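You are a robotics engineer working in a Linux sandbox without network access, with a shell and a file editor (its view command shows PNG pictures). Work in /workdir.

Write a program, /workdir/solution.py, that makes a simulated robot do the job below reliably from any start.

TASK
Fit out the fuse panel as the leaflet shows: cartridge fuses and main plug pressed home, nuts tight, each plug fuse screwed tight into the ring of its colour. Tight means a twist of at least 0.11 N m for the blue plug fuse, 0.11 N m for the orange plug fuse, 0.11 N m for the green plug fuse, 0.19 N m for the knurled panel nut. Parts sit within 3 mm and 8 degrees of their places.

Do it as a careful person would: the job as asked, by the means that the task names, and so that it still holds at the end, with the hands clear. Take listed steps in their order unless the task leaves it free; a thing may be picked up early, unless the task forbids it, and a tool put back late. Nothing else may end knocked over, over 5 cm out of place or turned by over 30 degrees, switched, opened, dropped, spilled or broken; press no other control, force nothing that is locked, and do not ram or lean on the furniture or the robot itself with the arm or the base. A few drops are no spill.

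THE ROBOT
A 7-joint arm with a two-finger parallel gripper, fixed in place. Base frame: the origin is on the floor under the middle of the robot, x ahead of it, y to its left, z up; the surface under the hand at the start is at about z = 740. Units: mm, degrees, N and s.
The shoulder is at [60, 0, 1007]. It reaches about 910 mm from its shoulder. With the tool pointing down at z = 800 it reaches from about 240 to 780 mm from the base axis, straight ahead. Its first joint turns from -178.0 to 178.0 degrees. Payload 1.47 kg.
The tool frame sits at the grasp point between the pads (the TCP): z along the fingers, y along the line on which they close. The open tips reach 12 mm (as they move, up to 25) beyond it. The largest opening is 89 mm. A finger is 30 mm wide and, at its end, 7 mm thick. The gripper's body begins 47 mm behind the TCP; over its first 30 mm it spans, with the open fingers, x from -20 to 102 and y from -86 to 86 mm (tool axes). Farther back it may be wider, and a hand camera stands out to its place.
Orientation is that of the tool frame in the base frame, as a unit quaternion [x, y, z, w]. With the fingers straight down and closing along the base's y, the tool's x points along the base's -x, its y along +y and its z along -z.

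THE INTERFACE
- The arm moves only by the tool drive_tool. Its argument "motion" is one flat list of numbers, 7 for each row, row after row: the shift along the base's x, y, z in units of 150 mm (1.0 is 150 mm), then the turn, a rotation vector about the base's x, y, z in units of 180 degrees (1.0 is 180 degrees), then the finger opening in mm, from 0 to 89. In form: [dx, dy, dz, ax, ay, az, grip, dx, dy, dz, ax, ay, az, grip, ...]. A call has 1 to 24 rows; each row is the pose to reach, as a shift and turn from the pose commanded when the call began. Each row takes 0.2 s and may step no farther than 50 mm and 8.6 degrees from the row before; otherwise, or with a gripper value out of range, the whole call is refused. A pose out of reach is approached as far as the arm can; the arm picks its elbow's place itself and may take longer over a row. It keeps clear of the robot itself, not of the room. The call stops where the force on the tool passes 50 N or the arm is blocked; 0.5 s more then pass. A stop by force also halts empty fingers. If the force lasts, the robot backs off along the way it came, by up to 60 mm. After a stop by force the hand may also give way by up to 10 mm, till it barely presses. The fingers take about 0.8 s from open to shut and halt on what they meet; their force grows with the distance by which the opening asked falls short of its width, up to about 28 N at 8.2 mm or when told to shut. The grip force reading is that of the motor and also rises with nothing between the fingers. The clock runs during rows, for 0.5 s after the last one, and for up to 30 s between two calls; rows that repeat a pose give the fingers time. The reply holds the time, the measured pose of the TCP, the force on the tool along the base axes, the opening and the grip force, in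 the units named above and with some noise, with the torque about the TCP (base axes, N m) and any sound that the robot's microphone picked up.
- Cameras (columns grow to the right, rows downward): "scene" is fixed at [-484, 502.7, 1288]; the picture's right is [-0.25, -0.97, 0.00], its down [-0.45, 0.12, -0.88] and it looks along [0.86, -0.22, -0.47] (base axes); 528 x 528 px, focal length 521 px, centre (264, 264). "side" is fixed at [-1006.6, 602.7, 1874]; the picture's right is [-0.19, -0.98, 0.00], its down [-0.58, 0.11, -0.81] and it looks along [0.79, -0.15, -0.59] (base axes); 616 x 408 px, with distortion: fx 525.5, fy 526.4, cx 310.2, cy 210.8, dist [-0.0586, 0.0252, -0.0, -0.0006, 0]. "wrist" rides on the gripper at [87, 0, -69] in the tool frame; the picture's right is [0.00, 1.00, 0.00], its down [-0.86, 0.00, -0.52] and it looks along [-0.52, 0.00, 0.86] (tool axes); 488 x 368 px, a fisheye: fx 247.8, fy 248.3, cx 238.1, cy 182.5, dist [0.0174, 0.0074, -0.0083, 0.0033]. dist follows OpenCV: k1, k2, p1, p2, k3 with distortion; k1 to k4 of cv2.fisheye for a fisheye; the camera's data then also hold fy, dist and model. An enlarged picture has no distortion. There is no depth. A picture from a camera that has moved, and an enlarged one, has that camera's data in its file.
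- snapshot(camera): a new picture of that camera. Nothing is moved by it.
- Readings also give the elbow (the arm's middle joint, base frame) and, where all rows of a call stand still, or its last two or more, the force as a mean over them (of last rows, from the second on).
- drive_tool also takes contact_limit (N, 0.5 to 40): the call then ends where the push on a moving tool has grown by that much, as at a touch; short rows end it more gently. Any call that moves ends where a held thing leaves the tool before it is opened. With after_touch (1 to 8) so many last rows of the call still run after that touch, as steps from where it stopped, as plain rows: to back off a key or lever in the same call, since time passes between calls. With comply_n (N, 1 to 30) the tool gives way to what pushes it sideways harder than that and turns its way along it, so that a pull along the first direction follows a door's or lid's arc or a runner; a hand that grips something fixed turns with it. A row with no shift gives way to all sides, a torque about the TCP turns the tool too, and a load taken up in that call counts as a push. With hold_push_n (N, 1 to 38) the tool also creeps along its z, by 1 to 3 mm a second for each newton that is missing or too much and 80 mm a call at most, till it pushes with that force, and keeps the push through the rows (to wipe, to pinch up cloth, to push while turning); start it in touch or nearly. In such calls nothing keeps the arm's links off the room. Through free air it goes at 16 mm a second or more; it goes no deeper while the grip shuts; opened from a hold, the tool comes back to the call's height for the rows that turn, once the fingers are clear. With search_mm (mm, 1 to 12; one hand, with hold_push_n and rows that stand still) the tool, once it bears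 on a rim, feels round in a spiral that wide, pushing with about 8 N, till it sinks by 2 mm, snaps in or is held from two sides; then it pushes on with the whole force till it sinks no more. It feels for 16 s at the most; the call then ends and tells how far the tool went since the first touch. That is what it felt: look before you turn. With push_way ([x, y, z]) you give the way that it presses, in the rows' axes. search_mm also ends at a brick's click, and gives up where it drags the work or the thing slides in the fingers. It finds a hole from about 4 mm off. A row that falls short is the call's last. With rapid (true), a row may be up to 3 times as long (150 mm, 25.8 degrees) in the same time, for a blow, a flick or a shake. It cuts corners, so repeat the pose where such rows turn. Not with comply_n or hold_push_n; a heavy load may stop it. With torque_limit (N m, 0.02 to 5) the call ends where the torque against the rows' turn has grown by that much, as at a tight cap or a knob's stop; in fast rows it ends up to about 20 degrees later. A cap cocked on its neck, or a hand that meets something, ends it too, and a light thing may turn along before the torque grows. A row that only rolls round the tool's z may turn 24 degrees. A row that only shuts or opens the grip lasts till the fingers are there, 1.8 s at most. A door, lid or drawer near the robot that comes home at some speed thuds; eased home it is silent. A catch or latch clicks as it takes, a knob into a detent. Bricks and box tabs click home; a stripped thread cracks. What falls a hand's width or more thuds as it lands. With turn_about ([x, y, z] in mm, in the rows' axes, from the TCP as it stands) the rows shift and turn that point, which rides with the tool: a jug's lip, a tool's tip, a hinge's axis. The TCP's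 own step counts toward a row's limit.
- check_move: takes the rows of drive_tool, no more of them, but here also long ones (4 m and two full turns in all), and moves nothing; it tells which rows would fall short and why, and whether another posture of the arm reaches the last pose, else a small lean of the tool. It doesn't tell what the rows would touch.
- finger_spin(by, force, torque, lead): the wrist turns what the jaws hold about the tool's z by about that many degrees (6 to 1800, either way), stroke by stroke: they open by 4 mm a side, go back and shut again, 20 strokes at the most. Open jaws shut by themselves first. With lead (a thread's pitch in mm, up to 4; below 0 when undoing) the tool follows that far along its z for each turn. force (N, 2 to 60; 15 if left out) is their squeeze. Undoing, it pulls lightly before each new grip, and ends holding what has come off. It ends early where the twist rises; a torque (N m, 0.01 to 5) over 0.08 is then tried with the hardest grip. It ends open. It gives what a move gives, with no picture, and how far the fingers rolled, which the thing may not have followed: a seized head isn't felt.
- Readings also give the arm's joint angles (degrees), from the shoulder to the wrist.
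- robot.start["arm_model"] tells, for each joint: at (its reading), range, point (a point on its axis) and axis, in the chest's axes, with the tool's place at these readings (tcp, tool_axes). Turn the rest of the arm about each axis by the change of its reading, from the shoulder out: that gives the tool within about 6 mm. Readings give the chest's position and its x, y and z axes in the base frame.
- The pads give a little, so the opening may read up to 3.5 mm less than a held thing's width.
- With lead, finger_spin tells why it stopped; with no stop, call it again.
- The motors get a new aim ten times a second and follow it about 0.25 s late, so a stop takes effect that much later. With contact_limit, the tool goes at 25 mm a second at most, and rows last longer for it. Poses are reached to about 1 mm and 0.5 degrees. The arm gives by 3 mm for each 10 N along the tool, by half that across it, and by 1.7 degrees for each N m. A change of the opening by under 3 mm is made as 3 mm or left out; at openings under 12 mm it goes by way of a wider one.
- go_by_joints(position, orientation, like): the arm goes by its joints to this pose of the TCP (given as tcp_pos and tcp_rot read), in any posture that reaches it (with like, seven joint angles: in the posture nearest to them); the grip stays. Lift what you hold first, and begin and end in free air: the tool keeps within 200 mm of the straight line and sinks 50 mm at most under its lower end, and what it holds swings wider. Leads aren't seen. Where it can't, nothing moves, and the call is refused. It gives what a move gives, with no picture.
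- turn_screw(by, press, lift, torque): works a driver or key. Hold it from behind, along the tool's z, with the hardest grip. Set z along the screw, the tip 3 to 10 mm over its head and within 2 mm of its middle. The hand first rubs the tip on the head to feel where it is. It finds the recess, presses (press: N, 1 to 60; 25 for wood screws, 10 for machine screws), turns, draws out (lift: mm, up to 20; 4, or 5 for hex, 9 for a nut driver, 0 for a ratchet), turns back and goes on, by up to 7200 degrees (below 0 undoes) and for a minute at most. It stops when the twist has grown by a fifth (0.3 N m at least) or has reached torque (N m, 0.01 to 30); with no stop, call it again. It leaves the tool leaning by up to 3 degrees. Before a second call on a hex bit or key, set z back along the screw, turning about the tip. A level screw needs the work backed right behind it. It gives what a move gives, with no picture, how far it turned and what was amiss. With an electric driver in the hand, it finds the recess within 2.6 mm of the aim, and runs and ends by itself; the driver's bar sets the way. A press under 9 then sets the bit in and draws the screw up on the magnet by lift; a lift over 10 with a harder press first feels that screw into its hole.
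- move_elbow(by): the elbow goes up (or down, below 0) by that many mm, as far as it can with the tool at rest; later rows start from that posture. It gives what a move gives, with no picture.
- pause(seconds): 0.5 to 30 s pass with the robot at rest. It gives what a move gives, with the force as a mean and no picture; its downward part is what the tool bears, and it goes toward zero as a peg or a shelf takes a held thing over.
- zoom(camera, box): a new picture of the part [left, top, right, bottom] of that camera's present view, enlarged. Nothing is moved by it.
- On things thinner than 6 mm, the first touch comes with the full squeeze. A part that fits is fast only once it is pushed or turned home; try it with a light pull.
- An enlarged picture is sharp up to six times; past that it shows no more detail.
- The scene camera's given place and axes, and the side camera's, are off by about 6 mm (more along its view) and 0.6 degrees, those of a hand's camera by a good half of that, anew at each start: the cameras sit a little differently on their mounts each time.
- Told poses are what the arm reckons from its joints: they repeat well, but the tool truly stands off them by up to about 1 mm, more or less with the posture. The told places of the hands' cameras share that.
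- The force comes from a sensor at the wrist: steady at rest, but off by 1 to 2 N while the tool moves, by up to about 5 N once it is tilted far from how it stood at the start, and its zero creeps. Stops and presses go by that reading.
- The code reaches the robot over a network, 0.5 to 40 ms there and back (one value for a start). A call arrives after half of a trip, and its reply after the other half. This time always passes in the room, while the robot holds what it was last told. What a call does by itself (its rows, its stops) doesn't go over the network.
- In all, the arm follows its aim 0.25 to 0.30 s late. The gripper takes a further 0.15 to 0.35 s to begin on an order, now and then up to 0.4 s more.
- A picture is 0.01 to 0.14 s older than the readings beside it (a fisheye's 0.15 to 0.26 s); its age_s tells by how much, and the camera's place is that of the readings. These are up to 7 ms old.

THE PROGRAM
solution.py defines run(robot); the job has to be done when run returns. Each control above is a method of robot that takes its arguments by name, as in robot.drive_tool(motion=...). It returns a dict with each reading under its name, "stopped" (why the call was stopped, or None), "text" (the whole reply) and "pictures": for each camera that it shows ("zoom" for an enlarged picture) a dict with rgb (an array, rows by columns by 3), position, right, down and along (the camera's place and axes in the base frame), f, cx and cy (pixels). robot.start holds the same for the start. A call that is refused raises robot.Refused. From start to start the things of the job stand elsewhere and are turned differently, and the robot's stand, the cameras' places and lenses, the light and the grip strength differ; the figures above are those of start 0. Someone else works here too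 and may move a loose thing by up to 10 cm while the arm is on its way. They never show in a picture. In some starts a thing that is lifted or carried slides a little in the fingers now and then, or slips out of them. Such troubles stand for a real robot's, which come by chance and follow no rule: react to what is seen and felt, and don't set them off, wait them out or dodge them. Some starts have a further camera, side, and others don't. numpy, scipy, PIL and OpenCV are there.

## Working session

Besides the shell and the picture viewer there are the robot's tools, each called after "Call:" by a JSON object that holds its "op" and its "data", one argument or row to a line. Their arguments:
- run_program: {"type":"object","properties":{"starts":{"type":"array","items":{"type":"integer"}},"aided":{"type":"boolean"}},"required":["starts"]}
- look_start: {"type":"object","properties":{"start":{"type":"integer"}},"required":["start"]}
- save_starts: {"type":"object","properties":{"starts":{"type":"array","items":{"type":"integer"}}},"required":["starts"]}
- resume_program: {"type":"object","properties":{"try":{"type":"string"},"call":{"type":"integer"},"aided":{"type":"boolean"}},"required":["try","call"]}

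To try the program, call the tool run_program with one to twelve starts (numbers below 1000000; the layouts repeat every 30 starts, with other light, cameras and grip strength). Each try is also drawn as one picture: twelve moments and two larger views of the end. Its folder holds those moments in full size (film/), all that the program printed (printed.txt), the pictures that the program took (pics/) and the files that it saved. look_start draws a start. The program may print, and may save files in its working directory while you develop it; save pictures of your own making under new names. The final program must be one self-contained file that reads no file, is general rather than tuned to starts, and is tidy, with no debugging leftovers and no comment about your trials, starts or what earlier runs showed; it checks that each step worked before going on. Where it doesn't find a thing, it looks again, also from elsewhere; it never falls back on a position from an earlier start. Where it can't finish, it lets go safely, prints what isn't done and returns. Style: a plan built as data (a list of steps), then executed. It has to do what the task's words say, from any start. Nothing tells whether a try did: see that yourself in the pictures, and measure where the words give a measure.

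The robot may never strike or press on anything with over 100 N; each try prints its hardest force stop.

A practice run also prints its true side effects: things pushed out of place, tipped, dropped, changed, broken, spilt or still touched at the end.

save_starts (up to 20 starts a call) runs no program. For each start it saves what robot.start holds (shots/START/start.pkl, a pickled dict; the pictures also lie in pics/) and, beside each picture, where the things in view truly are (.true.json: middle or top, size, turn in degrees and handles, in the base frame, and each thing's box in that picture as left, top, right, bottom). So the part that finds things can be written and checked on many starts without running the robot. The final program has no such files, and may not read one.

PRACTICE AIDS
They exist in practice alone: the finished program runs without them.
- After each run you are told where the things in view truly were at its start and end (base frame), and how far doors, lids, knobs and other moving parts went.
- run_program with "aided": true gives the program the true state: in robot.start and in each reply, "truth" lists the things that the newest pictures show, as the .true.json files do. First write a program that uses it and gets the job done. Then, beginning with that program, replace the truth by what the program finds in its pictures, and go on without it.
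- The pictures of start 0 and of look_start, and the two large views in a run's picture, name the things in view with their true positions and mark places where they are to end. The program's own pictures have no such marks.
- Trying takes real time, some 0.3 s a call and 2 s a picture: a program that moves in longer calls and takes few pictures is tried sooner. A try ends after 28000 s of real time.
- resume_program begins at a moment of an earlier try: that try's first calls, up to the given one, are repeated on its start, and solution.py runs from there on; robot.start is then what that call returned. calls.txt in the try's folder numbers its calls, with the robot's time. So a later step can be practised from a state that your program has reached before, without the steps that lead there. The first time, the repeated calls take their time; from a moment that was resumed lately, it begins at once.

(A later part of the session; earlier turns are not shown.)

Call:
{"op": "run_program", "data": {
  "starts": [84,85,87]
}}

```text
start 84: the program ran to its end; ended at 1910 s after 1168 calls; force stops 0; side effects: none; picture: runs/050_start84/film.png
truly, at the start (base frame, mm): panel cover middle [302.0, 344.0, 751.0], turned -39.0 degrees; cartridge fuse middle [180.0, 574.0, 761.0], turned -47.0 degrees; cartridge fuse middle [215.0, 606.0, 761.0], turned -47.0 degrees; knurled panel nut middle [322.0, 603.0, 752.0], turned -144.0 degrees; knurled panel nut middle [383.0, 661.0, 747.0], turned 18.0 degrees; blue plug fuse middle [642.0, 175.0, 758.0], turned -157.0 degrees; orange plug fuse middle [452.0, 192.0, 758.0], turned 47.0 degrees; green plug fuse middle [614.0, 335.0, 758.0], turned -155.0 degrees; blue plug fuse middle [499.0,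 92.0, 758.0], turned 84.0 degrees; main plug middle [270.0, 743.0, 762.0], turned -101.0 degrees; drilled fuse block middle [552.0, 226.0, 751.0], turned -45.0 degrees; fuse panel middle [428.0, 456.0, 763.0], turned -45.0 degrees; fuse panel leaflet middle [646.0, 534.0, 873.0], turned -44.0 degrees
truly, at the end (base frame, mm): panel cover middle [427.0, 456.0, 785.0], turned -45.0 degrees; cartridge fuse middle [377.0, 544.0, 763.0], turned -45.0 degrees; cartridge fuse middle [340.0, 507.0, 763.0], turned 135.0 degrees; knurled panel nut middle [524.0, 359.0, 784.0], turned -53.0 degrees; knurled panel nut middle [331.0, 553.0, 784.0], turned 84.0 degrees; blue plug fuse middle [475.0, 454.0, 775.0], turned 71.0 degrees; orange plug fuse middle [514.0, 415.0, 775.0], turned 50.0 degrees; green plug fuse middle [430.0, 409.0, 775.0], turned 136.0 degrees; blue plug fuse middle [468.0, 370.0, 775.0], turned 83.0 degrees; main plug middle [396.0, 488.0, 785.0], turned -45.0 degrees; fuse panel middle [428.0, 456.0, 763.0], turned -45.0 degrees; fuse parts board middle [201.0, 594.0, 752.0], turned -47.0 degrees; drilled fuse block middle [552.0, 226.0, 751.0], turned -45.0 degrees; fuse panel leaflet middle [646.0, 534.0, 873.0], turned -44.0 degrees
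truly, parts that move: green mailer right inner wall turns from 90 (shut) to 0 (open) degrees: -0 at the start, -0 to -0 on the way, -0 at the end; green mailer right wall top turns from 90 (shut) to 0 (open) degrees: -0 at the start, -0 to -0 on the way, -0 at the end; green mailer right outer wall turns from 90 (shut) to 0 (open) degrees: -0 at the start, -0 to -0 on the way, -0 at the end; green mailer right front ear turns from 90 (shut) to 0 (open) degrees: -0 at the start, -0 to -0 on the way, -0 at the end; green mailer right back ear turns from 90 (shut) to 0 (open) degrees: 0 at the start, 0 to 0 on the way, 0 at the end; green mailer right lid wing turns from 90 (shut) to 0 (open) degrees: 0 at the start, 0 to 0 on the way, 0 at the end
cartridge fuse 1: the cartridge fuse did not come up well
done: cartridge fuse 1
done: cartridge fuse 2
done: cover
done: nut 1
done: nut 2
done: plug fuse 1
done: plug fuse 2
plug fuse 3: the arm did not get there (stopped in row 8: the held thing left the tool; the commanded pose is now the measured one)
plug fuse 3: the arm did not get there (stopped in row 8: the held thing left the tool; the commanded pose is now the measured one)
plug fuse 3: the green plug fuse is not where it was seen
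plug fuse 3: the green plug fuse is not where it was seen
plug fuse 3: the green plug fuse is not where it was seen
plug fuse 3: the green plug fuse is not where it was seen
plug fuse 3: the green plug fuse cannot be gripped where it lies
plug fuse 3: the green plug fuse is not where it was seen
plug fuse 3: the green plug fuse cannot be gripped where it lies
plug fuse 3: the arm did not get there (stopped in row 13: the held thing left the tool; the commanded pose is now the measured one)
done: plug fuse 3
done: plug fuse 4
main plug: the arm did not get there (stopped in row 4: the held thing left the tool; the commanded pose is now the measured one)
done: main plug

start 85: the program ran to its end; ended at 1040 s after 642 calls; force stops 0; side effects: none; picture: runs/050_start85/film.png
truly, at the start (base frame, mm): panel cover middle [345.0, 314.0, 751.0], turned -44.0 degrees; cartridge fuse middle [218.0, 533.0, 761.0], turned -45.0 degrees; cartridge fuse middle [251.0, 567.0, 761.0], turned -45.0 degrees; knurled panel nut middle [350.0, 720.0, 747.0], turned 20.0 degrees; knurled panel nut middle [149.0, 415.0, 747.0], turned -126.0 degrees; blue plug fuse middle [652.0, 289.0, 758.0], turned 89.0 degrees; orange plug fuse middle [776.0, 240.0, 758.0], turned 106.0 degrees; green plug fuse middle [597.0, 15.0, 758.0], turned 156.0 degrees; blue plug fuse middle [491.0, 73.0, 755.0], turned 116.0 degrees; main plug middle [70.0, 546.0, 762.0], turned -170.0 degrees; fuse parts board middle [238.0, 554.0, 752.0], turned -45.0 degrees; fuse panel middle [463.0, 421.0, 763.0], turned -45.0 degrees
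truly, at the end (base frame, mm): panel cover middle [462.0, 421.0, 785.0], turned -45.0 degrees; cartridge fuse middle [413.0, 508.0, 763.0], turned -45.0 degrees; cartridge fuse middle [376.0, 471.0, 763.0], turned 135.0 degrees; knurled panel nut middle [560.0, 323.0, 784.0], turned 13.0 degrees; knurled panel nut middle [366.0, 517.0, 784.0], turned 3.0 degrees; blue plug fuse middle [510.0, 418.0, 775.0], turned -72.0 degrees; orange plug fuse middle [549.0, 379.0, 775.0], turned -55.0 degrees; green plug fuse middle [465.0, 373.0, 775.0], turned -6.0 degrees; blue plug fuse middle [504.0, 334.0, 775.0], turned 34.0 degrees; main plug middle [432.0, 452.0, 785.0], turned 135.0 degrees; fuse panel middle [463.0, 420.0, 763.0], turned -45.0 degrees; fuse parts board middle [238.0, 554.0, 752.0], turned -45.0 degrees; drilled fuse block middle [560.0, 163.0, 751.0], turned -56.0 degrees; fuse panel leaflet middle [625.0, 566.0, 873.0], turned -43.0 degrees
truly, parts that move: green mailer right inner wall turns from 90 (shut) to 0 (open) degrees: -0 at the start, -0 to -0 on the way, -0 at the end; green mailer right wall top turns from 90 (shut) to 0 (open) degrees: -0 at the start, -0 to -0 on the way, -0 at the end; green mailer right outer wall turns from 90 (shut) to 0 (open) degrees: -0 at the start, -0 to -0 on the way, -0 at the end; green mailer right front ear turns from 90 (shut) to 0 (open) degrees: -0 at the start, -0 to -0 on the way, -0 at the end; green mailer right lid wing turns from 90 (shut) to 0 (open) degrees: 0 at the start, 0 to 0 on the way, 0 at the end; green mailer right back ear turns from 90 (shut) to 0 (open) degrees: 0 at the start, 0 to 0 on the way, 0 at the end
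done: cartridge fuse 1
done: cartridge fuse 2
done: cover
done: nut 1
done: nut 2
done: plug fuse 1
done: plug fuse 2
done: plug fuse 3
done: plug fuse 4
done: main plug

start 87: the program ran to its end; ended at 1129 s after 728 calls; force stops 0; side effects: none; picture: runs/050_start87/film.png
truly, at the start (base frame, mm): panel cover middle [458.0, 249.0, 751.0], turned -39.0 degrees; cartridge fuse middle [329.0, 498.0, 761.0], turned -43.0 degrees; cartridge fuse middle [361.0, 533.0, 761.0], turned -43.0 degrees; knurled panel nut middle [232.0, 405.0, 747.0], turned 42.0 degrees; knurled panel nut middle [295.0, 659.0, 747.0], turned -20.0 degrees; blue plug fuse middle [725.0, 28.0, 758.0], turned 35.0 degrees; orange plug fuse middle [768.0, 91.0, 758.0], turned 92.0 degrees; green plug fuse middle [678.0, -17.0, 758.0], turned 155.0 degrees; blue plug fuse middle [745.0, 271.0, 758.0], turned -56.0 degrees; main plug middle [340.0, 649.0, 758.0], turned -53.0 degrees; fuse panel middle [569.0, 385.0, 763.0], turned -45.0 degrees; fuse parts board middle [349.0, 519.0, 752.0], turned -43.0 degrees; drilled fuse block middle [693.0, 156.0, 751.0], turned -45.0 degrees; fuse panel leaflet middle [741.0, 564.0, 873.0], turned -52.0 degrees
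truly, at the end (base frame, mm): panel cover middle [569.0, 386.0, 785.0], turned -45.0 degrees; cartridge fuse middle [519.0, 472.0, 763.0], turned -45.0 degrees; cartridge fuse middle [482.0, 435.0, 763.0], turned -45.0 degrees; knurled panel nut middle [472.0, 482.0, 784.0], turned 110.0 degrees; knurled panel nut middle [666.0, 288.0, 784.0], turned 134.0 degrees; blue plug fuse middle [617.0, 383.0, 775.0], turned -86.0 degrees; orange plug fuse middle [656.0, 344.0, 775.0], turned -61.0 degrees; green plug fuse middle [572.0, 338.0, 775.0], turned -7.0 degrees; blue plug fuse middle [611.0, 299.0, 775.0], turned -86.0 degrees; main plug middle [538.0, 417.0, 785.0], turned 135.0 degrees; fuse panel middle [569.0, 385.0, 763.0], turned -45.0 degrees; fuse parts board middle [350.0, 520.0, 752.0], turned -43.0 degrees; drilled fuse block middle [693.0, 156.0, 751.0], turned -45.0 degrees; fuse panel leaflet middle [741.0, 564.0, 873.0], turned -52.0 degrees
truly, parts that move: green mailer right inner wall turns from 90 (shut) to 0 (open) degrees: -0 at the start, -0 to -0 on the way, -0 at the end; green mailer right wall top turns from 90 (shut) to 0 (open) degrees: -0 at the start, -0 to -0 on the way, -0 at the end; green mailer right outer wall turns from 90 (shut) to 0 (open) degrees: -0 at the start, -0 to -0 on the way, -0 at the end; green mailer right front ear turns from 90 (shut) to 0 (open) degrees: -0 at the start, -0 to -0 on the way, -0 at the end; green mailer right back ear turns from 90 (shut) to 0 (open) degrees: 0 at the start, 0 to 0 on the way, 0 at the end; green mailer right lid wing turns from 90 (shut) to 0 (open) degrees: 0 at the start, 0 to 0 on the way, 0 at the end
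done: cartridge fuse 1
done: cartridge fuse 2
cover: the arm did not get there (stopped in row 6: the held thing left the tool; the commanded pose is now the measured one)
done: cover
done: nut 1
done: nut 2
done: plug fuse 1
done: plug fuse 2
done: plug fuse 3
done: plug fuse 4
done: main plug
```

```bash
cd /workdir; grep -n "" runs/050_start84/log.txt | grep -n -E ">>" | cut -c1-160; 
```

```text
20:20:73/103 >> cartridge fuse 1: the cartridge fuse did not come up well
42:42:155/209 >> done: cartridge fuse 1
56:56:210/280 >> done: cartridge fuse 2
66:66:248/328 >> done: cover
107:107:442/688 >> done: nut 1
158:158:678/1022 >> done: nut 2
179:179:772/1126 >> done: plug fuse 1
198:198:857/1228 >> done: plug fuse 2
206:206:879/1250 >> plug fuse 3: the arm did not get there (stopped in row 8: the held thing left the tool; the commanded pose is now the measured one)
234:234:982/1369 >> plug fuse 3: the arm did not get there (stopped in row 8: the held thing left the tool; the commanded pose is now the measured one)
264:264:1046/1444 >> plug fuse 3: the green plug fuse is not where it was seen
293:293:1112/1523 >> plug fuse 3: the green plug fuse is not where it was seen
322:322:1179/1602 >> plug fuse 3: the green plug fuse is not where it was seen
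352:352:1247/1677 >> plug fuse 3: the green plug fuse is not where it was seen
367:367:1319/1741 >> plug fuse 3: the green plug fuse cannot be gripped where it lies
397:397:1383/1818 >> plug fuse 3: the green plug fuse is not where it was seen
412:412:1448/1878 >> plug fuse 3: the green plug fuse cannot be gripped where it lies
434:434:1538/1975 >> plug fuse 3: the arm did not get there (stopped in row 13: the held thing left the tool; the commanded pose is now the measured one)
470:470:1706/2149 >> done: plug fuse 3
491:491:1791/2247 >> done: plug fuse 4
498:498:1814/2265 >> main plug: the arm did not get there (stopped in row 4: the held thing left the tool; the commanded pose is now the measured one)
520:520:1905/2362 >> done: main plug
```

```bash
cd /workdir; cat dev/lg.sh; cat src/g_handling.py
```

```text
#!/bin/bash
# lg.sh RUN [from] [to] : compact log
awk -F/ -v a=${2:-0} -v b=${3:-99999} '$1>=a && $1<=b' /workdir/runs/$1/log.txt | grep -v -e sightings -e ' board ' -e ' block ' -e ' carton ' -e 'as much as' -e 'follow panel 0.[5-9]' -e 'follow panel 1' -e ' hover 0.[6-9]' -e ' hover 1' -e '>> done' -e ' wall ' | sed -e 's/stopped in row.*/STOP/' -e 's#^\([0-9]*\)/[0-9]*#\1#' -e 's/  */ /g' -e 's/\[ /[/g' -e 's/ \]/]/g' | awk '/stroke/{n++; if(n>1 && $0~/None/) next} /=====/{n=0} $2=="twist"{tw=tw" "$3; next} {if(tw!=""){print "   tw" substr(tw,1,150); tw=""} print}' | cut -c1-${4:-170}


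# ---------------------------------------------------------------- finding, taking and carrying parts

@dataclass(eq=False)
class Load:
    """What the hand carries, and its pose in the tool's frame."""
    kind: Kind
    held: np.ndarray
    width: float
    origin: np.ndarray
    prospects: np.ndarray


@dataclass(eq=False)
class Push:
    """A fingertip's move on a part that cannot be gripped where it lies."""
    start: np.ndarray
    tool: np.ndarray
    opening: float
    presses: bool
    step: np.ndarray
    end: np.ndarray  # where it should leave the part


def measure(kind, shape, guesses, views, limit, spread=(5, 5, 5, 12, 12, 12), axes=None):
    """A part's pose near one of the guesses, and how sure it is."""
    keep_measure(kind, shape, guesses, views, limit, spread, axes)  #DEV
    if kind is PANEL_COVER:
        pose, quality = refine(shape, guesses[0], views, spread, (limit * 0.6, 6, 4, 2, 1.2, 0.8, 0.6), axes=axes)
    else:
        pose, quality = recognise(shape, guesses, views, limit, spread, axes)
    draw(kind.name, views, shape, pose, kind is not PANEL_COVER)  #DEV
    return pose, quality


def rate(tools, widths, gap, terrain, cost):
    """Adds, to the cost of each tool pose (a row for each width), that of the crowding there."""
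    cost = cost.copy()
    for width in set(widths):
        chosen = np.isfinite(cost) & (np.array(widths) == width)[:, None]
        cost[chosen] += terrain.crowding(tools[chosen], width, gap)
    return cost


def cheapest(cost):
    return np.unravel_index(np.argmin(cost), cost.shape)


class Handler:
    """Looks over the bench, and takes, carries and sets down its parts."""

    RELEASE = 7.0  # by how much the fingers open to let go
    STANDOFF = 55.0
    DROP = 6.0  # how high over the bench a part may be let go
    POOR_GRIP = 560.0  # from this cost on, a cartridge had better be pushed to another place first

    def __init__(self, robot):
        self.arm = Arm(robot)
        self.camera = Camera(self.arm)
        self.bench = self.load = None
        self.surveys, self.bad_grips, self.past_pushes = 0, [], []

    # ---- getting about

    def hub(self):
        """The hand's pose high over the front of the work, with free air all round."""
        return from_stance(np.r_[carry(self.bench.panel, (-40, -170, 230)), 0, 0, np.clip(self.arm.stance[5], -90, 90)])

    def room(self, terrain, tools):
        if not self.load:
            return terrain.room(tools, max(self.arm.opening, self.arm.width), terrain.easy)
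        return np.minimum(terrain.room(tools, self.load.width, terrain.easy),
                          terrain.above(terrain.easy, tools @ self.load.held, self.load.kind.cloud))

    def raised(self, values, level, inward):
        """The stance with the hand and its load at least this high, and moved toward the hub."""
        tool = from_stance(values)
        points = carry(self.load.held, self.load.kind.points) if self.load else np.array([[0, 0, 25]])
        lift = max(0, BENCH + level - carry(tool, points)[:, 2].min())
        way = (self.hub()[:3, 3] - values[:3]) * (1, 1, 0)
        tool = shift(*UP * lift + unit(way) * min(inward, np.linalg.norm(way))) @ tool
        return np.r_[within_reach(from_stance(np.r_[tool[:3, 3], values[3:]]))[:3, 3], values[3:]]

    def route(self, goal):
        """The shortest of a few ways to the goal that keeps clear of everything."""
        terrain = self.bench.terrain()
        start, end = self.arm.stance, stance(goal)
        wanted = min(14, self.room(terrain, np.array([self.arm.aim, goal])).min()) - 1.5
        # Between two leaning poses with a nearly straight wrist, the wrist may turn over unless it is bent on the way.
        upright = (max(posture(self.arm.aim).bend, posture(goal).bend) < 15
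                   and np.linalg.norm(turn_between(self.arm.aim, goal)) > 15)
        routes = []
        for level, inward in itertools.product((0, 55, 80, 130, 190), (0, 70, 160, 600)):
            halfway = [self.raised((start + end) / 2 * (1, 1, 1, 0, 0, 1), level, inward)] if upright else []
            routes.append([start, self.raised(start, level, 0), self.raised(start, level, inward), *halfway,
                           self.raised(end, level, inward), self.raised(end, level, 0), end])
        for stops in sorted(routes, key=lambda stops: len(glide(stops))):
            rows = np.array(glide(stops, 12))
            if self.room(terrain, rows).min() >= wanted and posture(rows).stretch.max() < LONGEST_STRETCH:
                return glide(stops)
        raise Trouble('there is no clear way')

    def untangle(self):
        """Brings the arm back to its plain posture: the last joint off its stop first, then the rest at the hub."""
        arm = self.arm
        if abs(arm.joints[6]) > MOST_ROLL:
            rows = np.array([arm.aim @ spin(z=-np.sign(arm.joints[6]) * turn) for turn in range(8, 97, 8)])
            arm.drive(list(rows[np.minimum.accumulate(self.room(self.bench.terrain(), rows)) > 3]))
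        arm.drive(self.route(self.hub()))
        if arm.pose[2, 3] > BENCH + 170:
            arm.unwind(self.hub())

    def travel(self, goal, rest=1):
        """Goes to a pose through free air. Where the joints run out, it turns back and comes by way of the hub."""
        arm = self.arm
        arm.raise_elbow()
        for _ in range(2):
            if arm.tangled:
                self.untangle()
            start, rows = arm.aim, self.route(goal) + [goal] * rest
            if arm.drive(rows):
                break
            if arm.reply['stopped']:
                raise Trouble(f'the arm did not get there ({arm.reply["stopped"]})')
            arm.retrace([start] + rows)
        else:
            raise Trouble('the arm does not reach there')
        if apart(arm.pose, goal) > 4.5:
            log('off aim', arm.pose[:3, 3] - goal[:3, 3])  #DEV
            arm.rest()
            arm.aim = arm.pose
            arm.reach(goal, 10, contact_limit=5)

    def withdraw(self):
        """Backs the hand away along its fingers and upward; if something is in the way, only the one or the other."""
        arm, before = self.arm, self.arm.pose
        for up, back in ((12, 32), (30, 0), (0, 32)):
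            goal = within_reach(shift(z=up) @ before @ shift(z=-back))
            if arm.reach(goal, contact_limit=12) or not arm.reply['stopped']:
                return
            arm.drive(line(arm.aim, before, 8))
        raise Trouble('the hand is caught')

    # ---- looking

    def begin(self):
        """Finds the work, takes the hand to a safe place over it and learns how its camera sits."""
        arm, camera = self.arm, self.camera
        fixed = [View(picture, Eye(picture)) for name, picture in arm.reply['pictures'].items() if name != 'wrist']
        views = [camera.first] + fixed
        score, cover = find_cover_roughly(views)
        for turn in (70, 70, 70):
            log('cover roughly', score, cover[:3, 3], bearing(cover[:3, 0]))  #DEV
            if score > 0.15:
                break
            here = arm.stance
            drawn_in = np.r_[here[:3] - 0.15 * (here[:3] - SHOULDER) * (1, 1, 0), here[3:]]
            arm.drive(glide([here, drawn_in, drawn_in - np.sign(here[5]) * turn * np.eye(6)[5]]))
            score, cover = find_cover_roughly([camera.snapshot()] + fixed)
        if cover[:3, 1] @ outward(cover[:3, 3]) < 0:
            cover = cover @ spin(z=180)
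        self.bench = bench = Bench(cover @ shift(0, 175, -3))
        here, end = arm.stance, stance(self.overhead(-40, -110))
        aside = np.r_[here[:3] + np.clip((end[:3] - here[:3]) * (1, 1, 0), -70, 70), here[3:]]
        over = np.r_[end[:2], max(here[2], end[2]), 0, 0, end[5]]
        arm.fingers(50)
        if not arm.drive(glide([here, aside, over])):
            raise Trouble('the arm could not leave its start')
        if max(abs(arm.joints[2]), abs(arm.joints[4]) - 20) > 35:
            arm.unwind(arm.aim)
        arm.fingers(89)
        arm.drive(glide([arm.stance, end]) + [from_stance(end)] * 2)
        view = camera.snapshot()
        camera.eye.learn_wood(view.picture['rgb'].reshape(-1, 3))
        bench.search_panel([view], range(0, 360, 6))

    def overhead(self, x, y):
        """The pose in which the camera looks straight down on this place of the panel's frame."""
        tool = self.bench.panel @ spin(z=90) @ DOWN @ spin(y=31)
        return within_reach(self.camera.aimed_at(carry(self.bench.panel, (x, y, 0)), tool, 380))

    def sweep(self):
        """Pictures of the whole work place from above, taken from other spots each time."""
        aside, back = ((0, -80), (-45, -40), (25, -125))[self.surveys % 3]
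        self.surveys += 1
        stations = [self.overhead(x + aside, back) for x in (-340, -200, -60, 80, 220)]
        if apart(self.arm.aim, stations[-1]) < apart(self.arm.aim, stations[0]):
            stations.reverse()
        self.arm.fingers(89)
        views = []
        for station in stations:
            self.travel(station)
            views.append(self.camera.snapshot())
        return views

    def calibrate(self, views):
        bench, camera = self.bench, self.camera
        middle = carry(bench.panel, (-10, 0, 30))
        for turn, lean in ((0, 0), (90, 0), (90, 31), (180, 0)):
            tool = bench.panel @ spin(z=turn) @ DOWN @ spin(y=lean)
            self.travel(within_reach(camera.aimed_at(middle, tool, 240 + lean)), rest=2)
            views = views + [camera.close_up(middle, 130)]
        for _ in range(2):
            bench.panel, fit = calibrate(camera.eye, bench.panel_shape(), bench.panel, views)
        log('calibrated', fit, six(camera.eye.fix), bench.panel[:3, 3], bearing(bench.panel[:3, 0]))  #DEV
        if fit < 0.45:
            raise Trouble('the panel is not seen clearly')
        camera.calibrated = True

    def survey(self):
        """Learns anew where everything is."""
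        bench = self.bench
        views = self.sweep()
        if not self.camera.calibrated:
            self.camera.eye.learn_wood(np.vstack([view.picture['rgb'].reshape(-1, 3) for view in views]))
            bench.search_panel(views, range(-9, 10, 3))
            bench.map_room(views)
            self.calibrate(views)
            bench.map_room(views)
        for view in views:
            view.cover += bench.screens
        if all(kind is not PANEL_COVER for kind, _ in bench.fitted.values()):
            bench.find_cover(views)
        hidden = bench.cover is not None and bench.cover[2, 3] > BENCH + 10
        if not hidden and bench.follow_panel(views) is None:
            bench.search_panel(views, range(-30, 31, 4))
            bench.follow_panel(views)
        bench.map_things(views)
        bench.spot_parts(views)
        bench.map_spots(views)
        keep('survey', views, bench)  #DEV

    def look_at(self, point, radius, unlike=None):
        """A close picture of the point, from another side than the view `unlike`."""
        arm, terrain, around = self.arm, self.bench.terrain(), self.bench.terrain(but=point)
        across = np.cross(outward(point), UP)
        tools = np.array([
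            self.camera.aimed_at(point, spin(*across * lean) @ spin(z=yaw) @ DOWN, distance + 0.5 * radius)
            for lean in (0, 15, 30, 42) for yaw in range(0, 360, 20) for distance in (170, 235)])
        eyes = (tools @ self.camera.mount)[:, :3, 3]
        moves = np.array([stance(tool) for tool in tools]) - arm.stance
        cost = (strain(tools) + np.linalg.norm(moves * (0.05, 0.05, 0.05, 0.2, 0.2, 0.2), axis=1)
                + 60 * ramp(angle(eyes - point, UP), 38, 65) + 0.05 * np.linalg.norm(eyes - point, axis=1))
        if unlike is not None:
            cost += 100 * ramp(angle(eyes - point, unlike.pose[:3, 3] - point), 36, 10)
        for index, eye in enumerate(eyes):
            sight = point + np.outer(range(30, 160, 6), unit(eye - point))
            cost[index] += 60 * (around.above(around.close, np.eye(4), sight)[0] < 4)
        cost[terrain.room(tools, 70, terrain.easy) < 15] = np.inf
        if not np.isfinite(cost.min()):
            raise Trouble('there is no place to look from')
        arm.fingers(70)
        self.travel(tools[np.argmin(cost)], rest=2)
        return self.camera.close_up(point, radius)

    def examine(self, kind, point):
        """The pose of a part of this kind near the point, from two pictures; None if there is none."""
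        views, pose = [], None
        for limit, enough in ((24, 0.3), (10, 0.5)):
            views.append(self.look_at(point, kind.radius + limit + 8, *views))
            known = [] if pose is None else [pose]
            for tried in (kind.usual, kind.usual + kind.others):
                guesses = known + [shift(*point) @ turn for turn in tried]
                pose, quality = measure(kind, kind.shape, guesses, views, limit)
                if quality > 0.75:
                    break
            log('examine', kind.name, quality, report(self, kind, pose))  #DEV
            if quality < enough:
                return None
            point = pose[:3, 3]
        pose = kind.squared(pose, self.bench.panel)
        return shift(z=np.clip(self.bench.panel[2, 3] - carry(pose, kind.points)[:, 2].min(), 0, 1.5)) @ pose

    def examine_cover(self, pose):
        first = self.look_at(pose[:3, 3], 150)
        views = [first, self.look_at(pose[:3, 3], 150, first)]
        pose, fit = measure(PANEL_COVER, COVER, [pose], views, 15, (5, 5, 4, 2, 2, 3))
        log('examine cover', fit, report(self, PANEL_COVER, pose))  #DEV
        return (pose if fit > 0.55 else None), views

    def comb(self, kind, field, terrain):
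        """Searches a part of the panel closely, since a part that lies there shows poorly from afar."""
        bench, view, found = self.bench, self.look_at(field[:3, 3], 90), []
        for point in carry(field, slab((-27, 27), (-45, 0, 45), (0,))):
            place = shift(*terrain.rest_point(point, kind))
            pose, quality = measure(kind, kind.shape, [place @ turn for turn in kind.usual + kind.others], [view], 36)
            log('  combed', quality, report(self, kind, pose))  #DEV
            if quality > 0.45 and not bench.is_fitted(pose[:3, 3]):
                found.append((quality, pose[:3, 3]))
        return [point for _, point in sorted(found, key=lambda entry: -entry[0])]

    def likely_places(self, kind):
< truncated lines 297-354 >
..., 1])
                + (strain(tools) + strain(tools @ shift(z=-self.STANDOFF))) / 2
                + 0.03 * np.abs(posture(tools).roll - self.arm.stance[5]))
        for tool in self.bad_grips:
            if apart(tool, pose) < 45:
                cost += 70 * ramp(np.sum(tools[..., :3, :3] * tool[:3, :3], axis=(-2, -1)), 2.2, 3)
        gaps, penalties = (16, 8, 6, 5), (0, 16, 60, 120)
        cost = np.array([rate(tools, widths, gap, terrain, cost + penalty) for gap, penalty in zip(gaps, penalties)])
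        checked = set()
        while (best := cheapest(cost)) not in checked:
            checked.add(best)
            gap, grip, twin = best
            cost[best] += terrain.grazing(tools[grip, twin], widths[grip] + gaps[gap])
        gap, grip, twin = best
        return cost.min(), tools[grip, twin], widths[grip], gaps[gap]

    def push_options(self, kind, pose, start, touches, onward, terrain):
        """Pushes of a part along the x of `start`, each a little longer than the last: (cost, push)."""
        tools, openings = touches.tools, touches.openings
        repeats = sum(apart(start, past) < 8 and past[:3, 0] @ start[:3, 0] > 0.7 for past in self.past_pushes)
        worst = self.POOR_GRIP * (1 if kind is CARTRIDGE_FUSE else 2)
        cost, ratings = touches.costs + 300 * repeats, [worst]
        lowest = min(0, terrain.above(terrain.bare, pose, touches.core)[0]) - 1
        for way in touches.ways:
            step = start[:3, 0] * way * touches.gearing
            passing, place = shift(*step) @ start @ tools, shift(*start[:3, 0] * way) @ pose
            awkward = strain(passing) + strain(shift(z=30) @ passing)
            for opening in set(openings):
                tight = terrain.room(passing, opening, terrain.tight) < 0.8
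                caught = terrain.room(passing, opening, terrain.bare) < 0.8
                cost = cost + (openings == opening) * np.where(caught | np.isinf(awkward), 1e6, 8 * tight)
            blocked = terrain.above(terrain.bare, place, touches.core)[0] < lowest
            if cost.min() > 1e6 or (blocked and way > 8):
                return
            if way >= 8:
                grip = np.inf if blocked else self.choose_grip(kind, place, onward, terrain)[0]
                ratings.append(min(grip, worst))
                best = np.argmin(cost + awkward / 2)
                yield (np.mean(ratings[-2:]) + 100 * blocked + cost[best] / 2,
                       Push(start, start @ tools[best], openings[best], touches.presses[best], step, place[:3, 3]))

    def pushes_in_case(self, pose, onward, terrain):
        """The pushes of a cartridge in the case, rated by how near they take it to a place with room round it."""
        panel = self.bench.panel
        ends = carry(inverse(panel) @ pose, ((0, 0, -25), (0, 0, 25)))
        along_wall = 40 < abs(ends[:, 1].mean()) < 60 and np.ptp(ends[:, 0]) > 40
        goal = carry(panel, (CLEARING, ends[:, 1].mean(), 0) if along_wall else (CLIPS[0][0], 0, 0))
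        axis = pose[:3, 2] if not along_wall else panel[:3, 0] * np.sign(panel[:3, 0] @ pose[:3, 2])
        for turn, along in ((0, -25), (180, 25), (90, 0), (270, 0)):
            start = shift(*carry(pose, (0, 0, along))) @ spin(z=bearing(axis) + turn)
            touches = cartridge_touches(sideways=along == 0)
            for cost, push in self.push_options(CARTRIDGE_FUSE, pose, start, touches, onward, terrain):
                yield cost + 6 * np.hypot(*(push.end - goal)[:2]), push

    def pushes_in_open(self, kind, pose, onward, terrain):
        """The pushes of a part to all sides, best toward the middle of the bench; none if it is sunk in a holder."""
        foot = shift(*pose[:2, 3], carry(pose, kind.points)[:, 2].min())
        if terrain.above(terrain.bare, foot, np.zeros((1, 3)))[0] < -4:
            return
        middle = self.hub()[:3, 3]
        for turn in range(0, 360, 15):
            start = frame(pose[:3, 3], self.bench.panel[:3, :3]) @ spin(z=turn)
            touches = plain_touches(kind, inverse(start) @ pose)
            for cost, push in self.push_options(kind, pose, start, touches, onward, terrain):
                yield cost + 0.3 * np.linalg.norm(push.step) + 0.4 * np.hypot(*(push.end - middle)[:2]), push

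    def choose_push(self, kind, pose, grip_cost, onward, terrain):
        """The best push for a part that cannot well be gripped as it lies; else None."""
        options = []
        if kind is CARTRIDGE_FUSE and within_outline(pose[:3, 3], self.bench.panel):
            if grip_cost > self.POOR_GRIP:
                options = self.pushes_in_case(pose, onward, terrain)
        elif kind is not PANEL_COVER:
            if np.isinf(grip_cost) or sum(apart(tool, pose) < 45 for tool in self.bad_grips) > 2:
                options = self.pushes_in_open(kind, pose, onward, terrain)
        return min(options, key=lambda option: option[0], default=(0, None))[1]

    def draw_out(self, push):
        arm, tool = self.arm, push.tool
        log('draw out', push.opening, push.presses, self.bench.panel[:3, :3].T @ push.step, self.bench.panel[:3, :3].T @ tool[:3, 2], self.bench.panel[:3, :3].T @ tool[:3, 0], carry(inverse(tool), push.start[:3, 3]))  #DEV
        self.past_pushes.append(push.start)
        self.bad_grips.clear()
        arm.fingers(push.opening)
        self.travel(within_reach(shift(z=45) @ tool), rest=0)
        arm.reach(shift(z=8) @ tool, 6, contact_limit=4)
        unloaded = arm.force
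        arm.reach(shift(z=-3 * push.presses) @ tool, 1.5, contact_limit=3)
        log('  touched', carry(inverse(tool), arm.pose[:3, 3]))  #DEV
        if (arm.pose - tool)[2, 3] < 3.5:
            set_on = shift(z=-2) @ arm.bear(1, unloaded) if push.presses else tool
            arm.reach(shift(*push.step) @ set_on, 3, contact_limit=9)
            log('  drawn', carry(inverse(shift(*push.step) @ tool), arm.pose[:3, 3]), arm.force - unloaded)  #DEV
        arm.reach(shift(z=25) @ arm.pose, 10)
        self.bench.lost.append(push.end)

    def confirm(self, kind, pose):
        """The part's pose as it shows just before the grip."""
        views = [self.camera.close_up(pose[:3, 3], kind.radius + 14)]
        again, quality = measure(kind, kind.shape, [pose], views, 10, (3, 3, 0.25, 1, 1, 3))
        log('hover', quality, again[:3, 3] - pose[:3, 3])  #DEV
        if quality < 0.45:  # some of it may be hidden from here; then the rest of its outline has to do
            spread, reaches = (1, 1, 0.25, 1, 1, 1), (1.2, 0.7, 0.5)
            again, quality = refine(kind.shape, pose, views, spread, reaches, kind is not PANEL_COVER)
            log('outline', quality, again[:3, 3] - pose[:3, 3])  #DEV
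        if quality < 0.35 or apart(again, pose) > 5:
            raise Trouble(f'the {kind.name} is no longer where it was')
        return frame(again[:3, 3], pose[:3, :3]) if kind.round else again

    def close_on(self, tool, width):
        """Moves the open fingers in to this pose, feeling for anything in the way, and shuts them."""
        arm = self.arm
        if arm.reach(tool @ shift(z=-22), 12, contact_limit=5) and arm.reach(tool @ shift(z=-7), 3, contact_limit=4):
            arm.reach(tool, 1.5, contact_limit=4)
        if apart(arm.pose, tool) > 2.5:
            raise Trouble('the fingers met something')
        self.shut_on(width)

    def shut_on(self, width):
        self.arm.fingers(0)
        if not self.arm.spans(width):
            raise Trouble('the fingers did not close on the part')

    def pick(self, kind, pose, seat):
        arm, terrain = self.arm, self.bench.terrain(but=pose[:3, 3])
        prospects = self.prospects(kind, seat, terrain)
        cost, tool, width, gap = self.choose_grip(kind, pose, prospects.min(axis=0), terrain)
        log('grip', 'cost', cost, 'width', width, 'gap', gap, 'pitch', angle((inverse(pose) @ tool)[:3, 2], -UP), 'posture', np.array(posture(tool)).round())  #DEV
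        push = self.choose_push(kind, pose, cost, prospects.min(axis=0), terrain)
        if push:
            self.draw_out(push)
        if push or np.isinf(cost):
            raise Trouble(f'the {kind.name} cannot be gripped where it lies')
        self.bad_grips.append(tool)
        arm.fingers(width + gap)
        self.travel(tool @ shift(z=-self.STANDOFF), rest=2)
        again = self.confirm(kind, pose)
        self.close_on(again @ inverse(pose) @ tool, width)
        held = inverse(arm.pose) @ again
        anchor = carry(inverse(tool) @ pose, (0, 0, 0))
        self.load = Load(kind, shift(y=anchor[1] - held[1, 3]) @ held, width, again, prospects)
        self.bench.forget(pose[:3, 3])
        if kind is PANEL_COVER:
            self.bench.cover = None
            self.bench.sightings = [seen for seen in self.bench.sightings if not within_outline(seen.point, pose)]
        if not arm.reach(within_reach(shift(z=36) @ arm.pose), 12, contact_limit=9) or not arm.spans(width):
            raise Trouble(f'the {kind.name} did not come up well')
        self.bad_grips.pop()

    def check_load(self):
        """Sees how the load sits in the fingers."""
        arm, load = self.arm, self.load
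        if not arm.holding:
            raise Trouble(f'the {load.kind.name} has slipped out')
        if not arm.spans(load.width):  # it has slid so far that the fingers are on a narrower piece of it
            load.held, load.width = shift(z=12) @ load.held, arm.width
        kind, expected = load.kind, arm.pose @ load.held
        view = self.camera.close_up(expected[:3, 3], kind.radius + 12)
        pivot, level = arm.pose @ shift(z=18), spin(z=bearing(arm.pose[:3, 1]) - 90)
        steady, loose = (0.8, 0.7, 3, 1.5, 4, 2), (2, 1, 5, 3, 15, 4)
        found = [refine(kind.shape, expected, [view], steady, stacked=kind is not PANEL_COVER, axes=level)]
        for pitches, spread in (([0], steady), (range(-40, 41, 10), loose)):
            guesses = [pivot @ spin(y=pitch) @ inverse(pivot) @ expected for pitch in sorted(pitches, key=abs)]
            pose, quality = measure(kind, kind.shape, guesses, [view], 10, spread, level)
            log('in hand', kind.name, quality, found[0][1], six(inverse(pivot) @ (kind.nearest(expected, pose)) @ inverse(expected) @ pivot), 'held', (inverse(arm.pose) @ pose)[:3, 3], report(self, kind, pose))  #DEV
            found.append((pose, quality))
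            if quality > 0.6 and apart(pose, expected) < 2:
                break
        pose, quality = max(found, key=lambda entry: entry[1] - 0.025 * min(apart(entry[0], expected), 6))
        if quality < 0.25:
            raise Trouble(f'the {kind.name} is not seen in the hand')
        load.held = inverse(arm.pose) @ kind.nearest(expected, pose)

    # ---- letting go

    def let_go(self):
        self.load = None
        if self.arm.opening == 0:
            self.arm.fingers(self.arm.width + self.RELEASE)
        self.withdraw()

    def bare_spots(self, terrain):
        """Places on the bench with room for the load, near where it came from and well within reach."""
        origin, panel = self.load.origin, self.bench.panel
        if self.load.kind is PANEL_COVER:
            level = shift(*origin[:2, 3], panel[2, 3]) @ spin(z=bearing(origin[:3, 0]))
            return np.array([level if origin[2, 3] < BENCH + 10 else panel @ shift(y=-175)])
        spots, wood = map(np.array, zip(*self.bench.spots))
        taken = terrain.above(terrain.easy, spots, lathe((0, 0), (15, 0), (30, 0), (45, 0), sides=12)) < -1
        way, stretch = (np.linalg.norm(spots[:, :3, 3] - at, axis=1) for at in (origin[:3, 3], SHOULDER))
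        spots = spots[np.argsort(way + 5 * np.maximum(0, stretch - 630) + 600 * (1 - wood) + 1e4 * taken)[:40:3]]
        return np.array([spot @ spin(z=heading) for spot in spots for heading in range(0, 360, 30)])

    def next_grip_cost(self, rank, places, terrain):
        """How hard it would be to get further with the load, once it lies at these places in this rest."""
        kind = self.load.kind
        useful = np.isfinite(self.load.prospects[:rank + 1]).any(axis=0)
        tools, widths = kind.resting(kind.rests[rank])[None] @ kind.holds[useful, None], kind.widths[useful]
        lean = angle(tools[..., :3, 2], -UP) + 200 * np.abs(tools[..., 2, 1])
        ease = rate(tools, widths, 8, BARE_FLOOR, np.where(lean < MOST_LEAN, lean / 5, np.inf))
        grip, twin = np.unravel_index(np.argsort(ease, axis=None)[:8], ease.shape)
        tools = places[None] @ tools[grip, twin, None]
        cost = strain(tools) + strain(tools @ shift(z=-self.STANDOFF)) + ease[grip, twin, None]
        return rate(tools, widths[grip], 8, terrain, cost).min(axis=0, initial=150)

    def resting_place(self):
        """The tool's pose that sets the load down where it can best be taken up again."""
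        load, terrain = self.load, self.bench.terrain()
        places = self.bare_spots(terrain)
        for rank, rest in enumerate(load.kind.rests):
            tools = places[:, None] @ load.kind.resting(rest)[None] @ inverse(load.held)
            cost = (strain(shift(z=25) @ tools) + 0.05 * np.abs(posture(tools).roll - self.arm.stance[5])
                    + 0.03 * np.linalg.norm(tools[..., :3, 3] - self.arm.pose[:3, 3], axis=-1))
            if np.isfinite(cost).any():
                cost += self.next_grip_cost(rank, places, terrain)[:, None]
                cost = rate(shift(z=self.DROP) @ tools, [load.width] * len(tools), self.RELEASE, terrain, cost)
            if np.isfinite(cost).any():
                log('rest', six(rest)[3:].round(), cost.min())  #DEV
                return tools[cheapest(cost)]
        raise Trouble(f'there is no place to set the {load.kind.name} down')

    def set_down(self):
        arm, load = self.arm, self.load
        self.travel(shift(z=28) @ self.resting_place(), rest=2)
        self.check_load()
        tool = self.resting_place()
        self.travel(shift(z=22) @ tool, rest=0)
        arm.reach(shift(z=5) @ tool, 6, contact_limit=4)
        arm.reach(shift(z=-4) @ tool, 1.3, contact_limit=3)
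        pose = arm.pose @ load.held
        log('set down', report(self, load.kind, pose))  #DEV
        self.let_go()
        if load.kind is PANEL_COVER:
            self.bench.cover = pose
        else:
            self.bench.sightings.append(Sighting(load.kind, pose[:3, 3], 2.0))

    def free_hand(self):
        """Ends with an empty hand, clear of the work, whatever it was doing."""
        arm = self.arm
        arm.rest()
        if self.load and arm.holding:
            try:
                arm.reach(within_reach(shift(z=25) @ arm.pose), 10, contact_limit=9)
                self.set_down()
                return
            except Trouble as trouble:
                print(f'  while setting it down: {trouble}')
                if arm.holding:
                    arm.reach(shift(z=-150) @ arm.pose, 3, contact_limit=3)
        if self.load:
            self.bench.lost.append((arm.pose @ self.load.held)[:3, 3])
        self.let_go()
```

```bash
cd /workdir; bash dev/lg.sh 050_start84 857 1720 150 | grep -v -e "combed 0.[0-3]" | head -190
```

```text
857 inspect 0.68 at [90.1 32.3 34.6] tilt 0.2
857 sits 0.31 0.22 0.14
857 ===== plug fuse 3 0
859 ring {'blue': np.float32(0.0), 'orange': np.float32(0.0), 'green': np.float32(1.0)}
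862 examine green plug fuse 0.92 at [217.4 47.2 18.4] tilt 0.2
865 examine green plug fuse 0.88 at [217.6 46.9 18.1] tilt 0.2
865 grip cost -11.68 width 32.90 gap 16 pitch 0.00 posture [573. 54. 31. 0. -0.]
879 ! ['STOP
879 >> plug fuse 3: the arm did not get there (STOP
879 ===== plug fuse 3 1
911 inspect 0.00 at [40.3 -34.2 24.8] tilt 15.0
915 examine green plug fuse 0.64 at [223.4 26.5 14.3] tilt 81.2
919 examine green plug fuse 0.63 at [223.1 27.1 15.6] tilt 80.9
919 grip cost 386.54 width 36.30 gap 16 pitch 90.00 posture [566. 54. 14. 9. -9.]
936 rest [80. 0. 0.] 33.41
941 in hand green plug fuse 0.75 0.74 [0.46 -0.4 0.65 -1.3 0.01 -2.07] held [0.06 -0.37 19.37] at [129.1 -129. 42.9] tilt 78.6
941 rest [80. 0. 0.] 24.22
946 set down at [130.3 -128.9 14.9] tilt 80.1
962 examine green plug fuse 0.73 at [128. -128.4 18.8] tilt 74.0
967 examine green plug fuse 0.82 at [129.8 -129.2 15.9] tilt 79.3
967 grip cost 48.40 width 32.90 gap 16 pitch 50.00 posture [523. 73. 26. 29. 11.]
982 ! ['STOP
982 >> plug fuse 3: the arm did not get there (STOP
982 ===== plug fuse 3 2
1001 unwind [17.3, -11.2, 39.3, 125.7, 8.3, 63.0, 23.0]
1016 inspect 0.00 at [40.6 -37.5 22.6] tilt 7.1
1030 examine green plug fuse 0.20 at [-522.7 -146.8 13.] tilt 91.7
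1033 examine green plug fuse 0.13 at [-523.2 -83.6 15.] tilt 62.8
1046 >> plug fuse 3: the green plug fuse is not where it was seen
1046 ===== plug fuse 3 3
1083 inspect 0.00 at [34.1 -27.7 37.] tilt 10.9
1096 examine green plug fuse 0.12 at [-522.9 -142.6 13.3] tilt 71.7
1099 examine green plug fuse 0.13 at [-529.3 -90. 11.7] tilt 42.9
1112 >> plug fuse 3: the green plug fuse is not where it was seen
1112 ===== plug fuse 3 4
1149 inspect 0.00 at [40.7 -38.9 21.9] tilt 1.6
1163 examine green plug fuse 0.20 at [-522.5 -146.6 12.6] tilt 91.5
1166 examine green plug fuse 0.17 at [-524.7 -93.8 14.3] tilt 70.0
1179 >> plug fuse 3: the green plug fuse is not where it was seen
1179 ===== plug fuse 3 5
1214 inspect 0.00 at [34.7 -31.1 33.7] tilt 12.3
1216 examine green plug fuse 0.57 at [104.6 -81.1 22.3] tilt 179.3
1220 examine green plug fuse 0.49 at [106.8 -83.2 17.7] tilt 179.7
1235 examine green plug fuse 0.13 at [-517. -131.1 18.3] tilt 31.6
1247 >> plug fuse 3: the green plug fuse is not where it was seen
1247 ===== plug fuse 3 6
1282 inspect 0.00 at [35. -32. 32.3] tilt 13.8
1284 examine green plug fuse 0.55 at [104.4 -80.5 22.9] tilt 178.8
1288 examine green plug fuse 0.52 at [107.1 -83.2 17.9] tilt 179.2
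1288 grip cost inf width 32.90 gap 16 pitch 170.00 posture [424. 33. -94. 10. -10.]
1288 draw out 0 True [-83.14 -48. 0.] [-0. 0. -1.] [-0.87 -0.5 0.] [0. -0.29 42.21]
1309 touched [-0.76 0.17 -0.66]
1318 drawn [-1. 0.72 1.34] [0.1 0. 0.]
1319 >> plug fuse 3: the green plug fuse cannot be gripped where it lies
1319 ===== plug fuse 3 7
1347 unwind [16.2, -11.2, 40.3, 125.6, 8.7, 63.0, 35.2]
1355 inspect 0.00 at [35.1 -32.1 32.3] tilt 14.4
1368 examine green plug fuse 0.18 at [-522.3 -146.5 12.3] tilt 91.3
1370 examine green plug fuse 0.17 at [-524.4 -93.5 14.1] tilt 69.2
1383 >> plug fuse 3: the green plug fuse is not where it was seen
1383 ===== plug fuse 3 8
1417 inspect 0.00 at [34.6 -32. 32.8] tilt 12.7
1419 examine green plug fuse 0.65 at [98.1 -84.1 21.8] tilt 178.5
1423 examine green plug fuse 0.61 at [100. -86. 18.3] tilt 179.6
1423 grip cost inf width 32.90 gap 16 pitch 170.00 posture [421. 33. -94. 10. -10.]
1423 draw out 0 True [-0. -48. 0.] [0. -0. -1.] [0. 1. 0.] [-0. -0.29 42.21]
1442 touched [0.44 -0.09 -0.46]
1447 drawn [0.15 -0.9 -0.46] [-1.5 -0.9 5.7]
1448 >> plug fuse 3: the green plug fuse cannot be gripped where it lies
1448 ===== plug fuse 3 9
1478 inspect 0.00 at [34.9 -31.6 33.] tilt 12.7
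1481 examine green plug fuse 0.89 at [96.7 -118.8 23.6] tilt 178.0
1485 examine green plug fuse 0.88 at [99.3 -121.4 18.5] tilt 179.3
1485 grip cost 563.63 width 32.90 gap 16 pitch 140.00 posture [369. 4. 75. 40. -37.]
1499 rest [105. 0. 0.] 19.43
1502 in hand green plug fuse 0.71 0.71 [-0.09 -0.43 0.14 0.4 -0.9 0.34] held [-4.08 -0.42 13.21] at [129.4 -169.7 47.7] tilt 103.8
1502 rest [105. 0. 0.] 17.22
1506 set down at [130.3 -170.1 20.5] tilt 104.7
1513 examine green plug fuse 0.80 at [138.9 -173.3 14.] tilt 76.7
1518 examine green plug fuse 0.73 at [139. -173.3 14.3] tilt 77.1
1518 grip cost 37.44 width 32.90 gap 16 pitch 30.00 posture [372. 12. 86. 47. -47.]
1538 ! ['STOP
1538 >> plug fuse 3: the arm did not get there (STOP
1538 ===== plug fuse 3 10
1567 inspect 0.00 at [40.7 -34.8 23.8] tilt 11.7
1571 examine green plug fuse 0.71 at [160.5 -165.7 15.6] tilt 74.7
1576 examine green plug fuse 0.65 at [160.8 -166.5 14.7] tilt 80.6
1576 grip cost 333.74 width 32.90 gap 16 pitch 80.00 posture [338. 28. -3. 1. 0.]
1591 rest [80. 0. 0.] 31.37
1594 in hand green plug fuse 0.80 0.80 [0.37 0.17 0.15 0.06 -2.94 -0.37] held [11.51 0.1 21.84] at [129.6 -148.9 42.8] tilt 77.3
1594 rest [80. 0. 0.] 28.44
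1599 set down at [130.3 -149.1 15.] tilt 80.0
1607 examine green plug fuse 0.74 at [129.1 -148.7 15.6] tilt 76.1
1612 examine green plug fuse 0.70 at [129.6 -149.2 14.6] tilt 77.6
1612 grip cost 40.27 width 32.90 gap 16 pitch 40.00 posture [343. 5. 104. 38. 36.]
1638 in hand green plug fuse 0.92 0.92 [1.28 0.6 -0.44 0.01 -1.1 0.01] held [-5.93 0.6 26.78] at [34.6 -31.5 78.3] tilt 0.9
1644 felt [0. 0.] height 6.30 side [-0.25 -0.07] [0.55 0.23] [-0.2 -0.3 0.8]
1663 stroke 322.19 left 3.10 z 808.90 off [0.72 -0.62] [-0.2 -2.6 -0.4] twist 0.03 32.00 28.30 None
1679 ! ['STOP
1679 stroke 41.66 left 1.08 z 806.20 off [0.22 -0.32] [-0.2 -0.3 -0.4] twist -0.13 32.00 27.80 STOP
   tw 0.13 0.14 0.18 0.17 0.17
1706 inspect 0.77 at [35.7 -32. 34.1] tilt 0.2
1706 sits 0.71 -0.55 0.17
1706 ===== plug fuse 4 0
1708 ring {'blue': np.float32(1.0), 'orange': np.float32(0.0), 'green': np.float32(0.0)}
1710 examine blue plug fuse 0.98 at [308.5 -205.5 19.2] tilt 0.2
1714 examine blue plug fuse 0.96 at [308.8 -206.1 18.3] tilt 0.2
1714 grip cost -13.75 width 32.90 gap 16 pitch 0.00 posture [374. 33. 12. 0. -0.]
```

```bash
cd /workdir; sed -n 290,358p src/g_handling.py
```

```text
                found.append((quality, pose[:3, 3]))
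        return [point for _, point in sorted(found, key=lambda entry: -entry[0])]

    def likely_places(self, kind):
        """Where to look for a part: first near where it was lost, then wherever else it may be."""
        bench, terrain = self.bench, self.bench.terrain()
        sightings = sorted((seen for seen in bench.sightings if seen.kind is kind), key=lambda seen: -seen.contrast)
        for close in (True, False):
            chosen = [seen for seen in sightings if near(seen.point, bench.lost, 80) == close][:3]
            yield from (terrain.rest_point(seen.point, kind) for seen in chosen
                        if seen.contrast > 0.4 * chosen[0].contrast)
            for field in (bench.panel @ shift(x, 0, COVER_TOP) for x in (-110, 0, 110)):
                if near(field[:3, 3], bench.lost, 80) == close:
                    yield from (point for point in self.comb(kind, field, terrain) if not near(point, bench.barren, 4))

    def locate(self, kind):
        """The pose of a loose part of this kind."""
        bench = self.bench
        if kind is PANEL_COVER:
            bench.cover = None if bench.cover is None else self.examine_cover(bench.cover)[0]
            if bench.cover is None:
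                raise Trouble('the cover is not to be seen')
            return bench.cover
        for point in self.likely_places(kind):
            try:
                pose = self.examine(kind, point)
            except Trouble:
                if self.arm.reply['stopped']:
                    raise
                pose = None
            bench.sightings = [seen for seen in bench.sightings
                               if seen.kind is not kind or not near(seen.point, [point], 5)]
            if pose is not None and not bench.is_fitted(pose[:3, 3]):
                bench.sightings.append(Sighting(kind, pose[:3, 3], 2.0))
                return pose
            bench.barren.append(point)
        raise Trouble(f'the {kind.name} is not where it was seen')

    # ---- taking hold

    def seat_costs(self, kind, holds, widths, seat, terrain):
        """For each way of holding (the tool in the part's frame) and each twin: the tool at the seat, and its cost."""
        tools = seat @ np.array(kind.twins)[None] @ np.array(holds)[:, None]
        seated = posture(tools)
        cost = strain(shift(z=kind.entry + 3) @ tools) + (0.1 * seated.roll if len(kind.twins) > 2 else 0)
        cost[seated.lean > kind.lean] = np.inf
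        return tools, rate(shift(z=kind.inside) @ tools, widths, self.RELEASE, terrain, cost)

    def prospects(self, kind, seat, terrain):
        """What it costs to take a part, by each of its grips, to its seat (first row) and to each of its rests."""
        rows = [self.seat_costs(kind, kind.holds, kind.widths, seat, terrain)[1].min(axis=1)]
        for rank, rest in enumerate(kind.rests):
            tools = shift(z=self.DROP) @ kind.resting(rest)[None] @ kind.holds[:, None]
            lean = angle(tools[..., :3, 2], -UP)
            cost = np.where(lean < MOST_LEAN - 1, 150 + 150 * rank + 0.5 * lean, np.inf)
            rows.append(rate(tools, kind.widths, self.RELEASE, BARE_FLOOR, cost).min(axis=1))
        return np.array(rows)

    def choose_grip(self, kind, pose, onward, terrain):
        """The best grip on a part, given what each grip will cost from there on: its cost, tool, width and gap."""
        widths, tools = kind.widths, pose @ np.array(kind.twins)[None] @ kind.holds[:, None]
        cost = ((onward + [grip.cost for grip in kind.grips])[:, None] + 90 * np.abs(tools[..., 2, 1])
                + (strain(tools) + strain(tools @ shift(z=-self.STANDOFF))) / 2
                + 0.03 * np.abs(posture(tools).roll - self.arm.stance[5]))
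        for tool in self.bad_grips:
            if apart(tool, pose) < 45:
                cost += 70 * ramp(np.sum(tools[..., :3, :3] * tool[:3, :3], axis=(-2, -1)), 2.2, 3)
        gaps, penalties = (16, 8, 6, 5), (0, 16, 60, 120)
        cost = np.array([rate(tools, widths, gap, terrain, cost + penalty) for gap, penalty in zip(gaps, penalties)])
```

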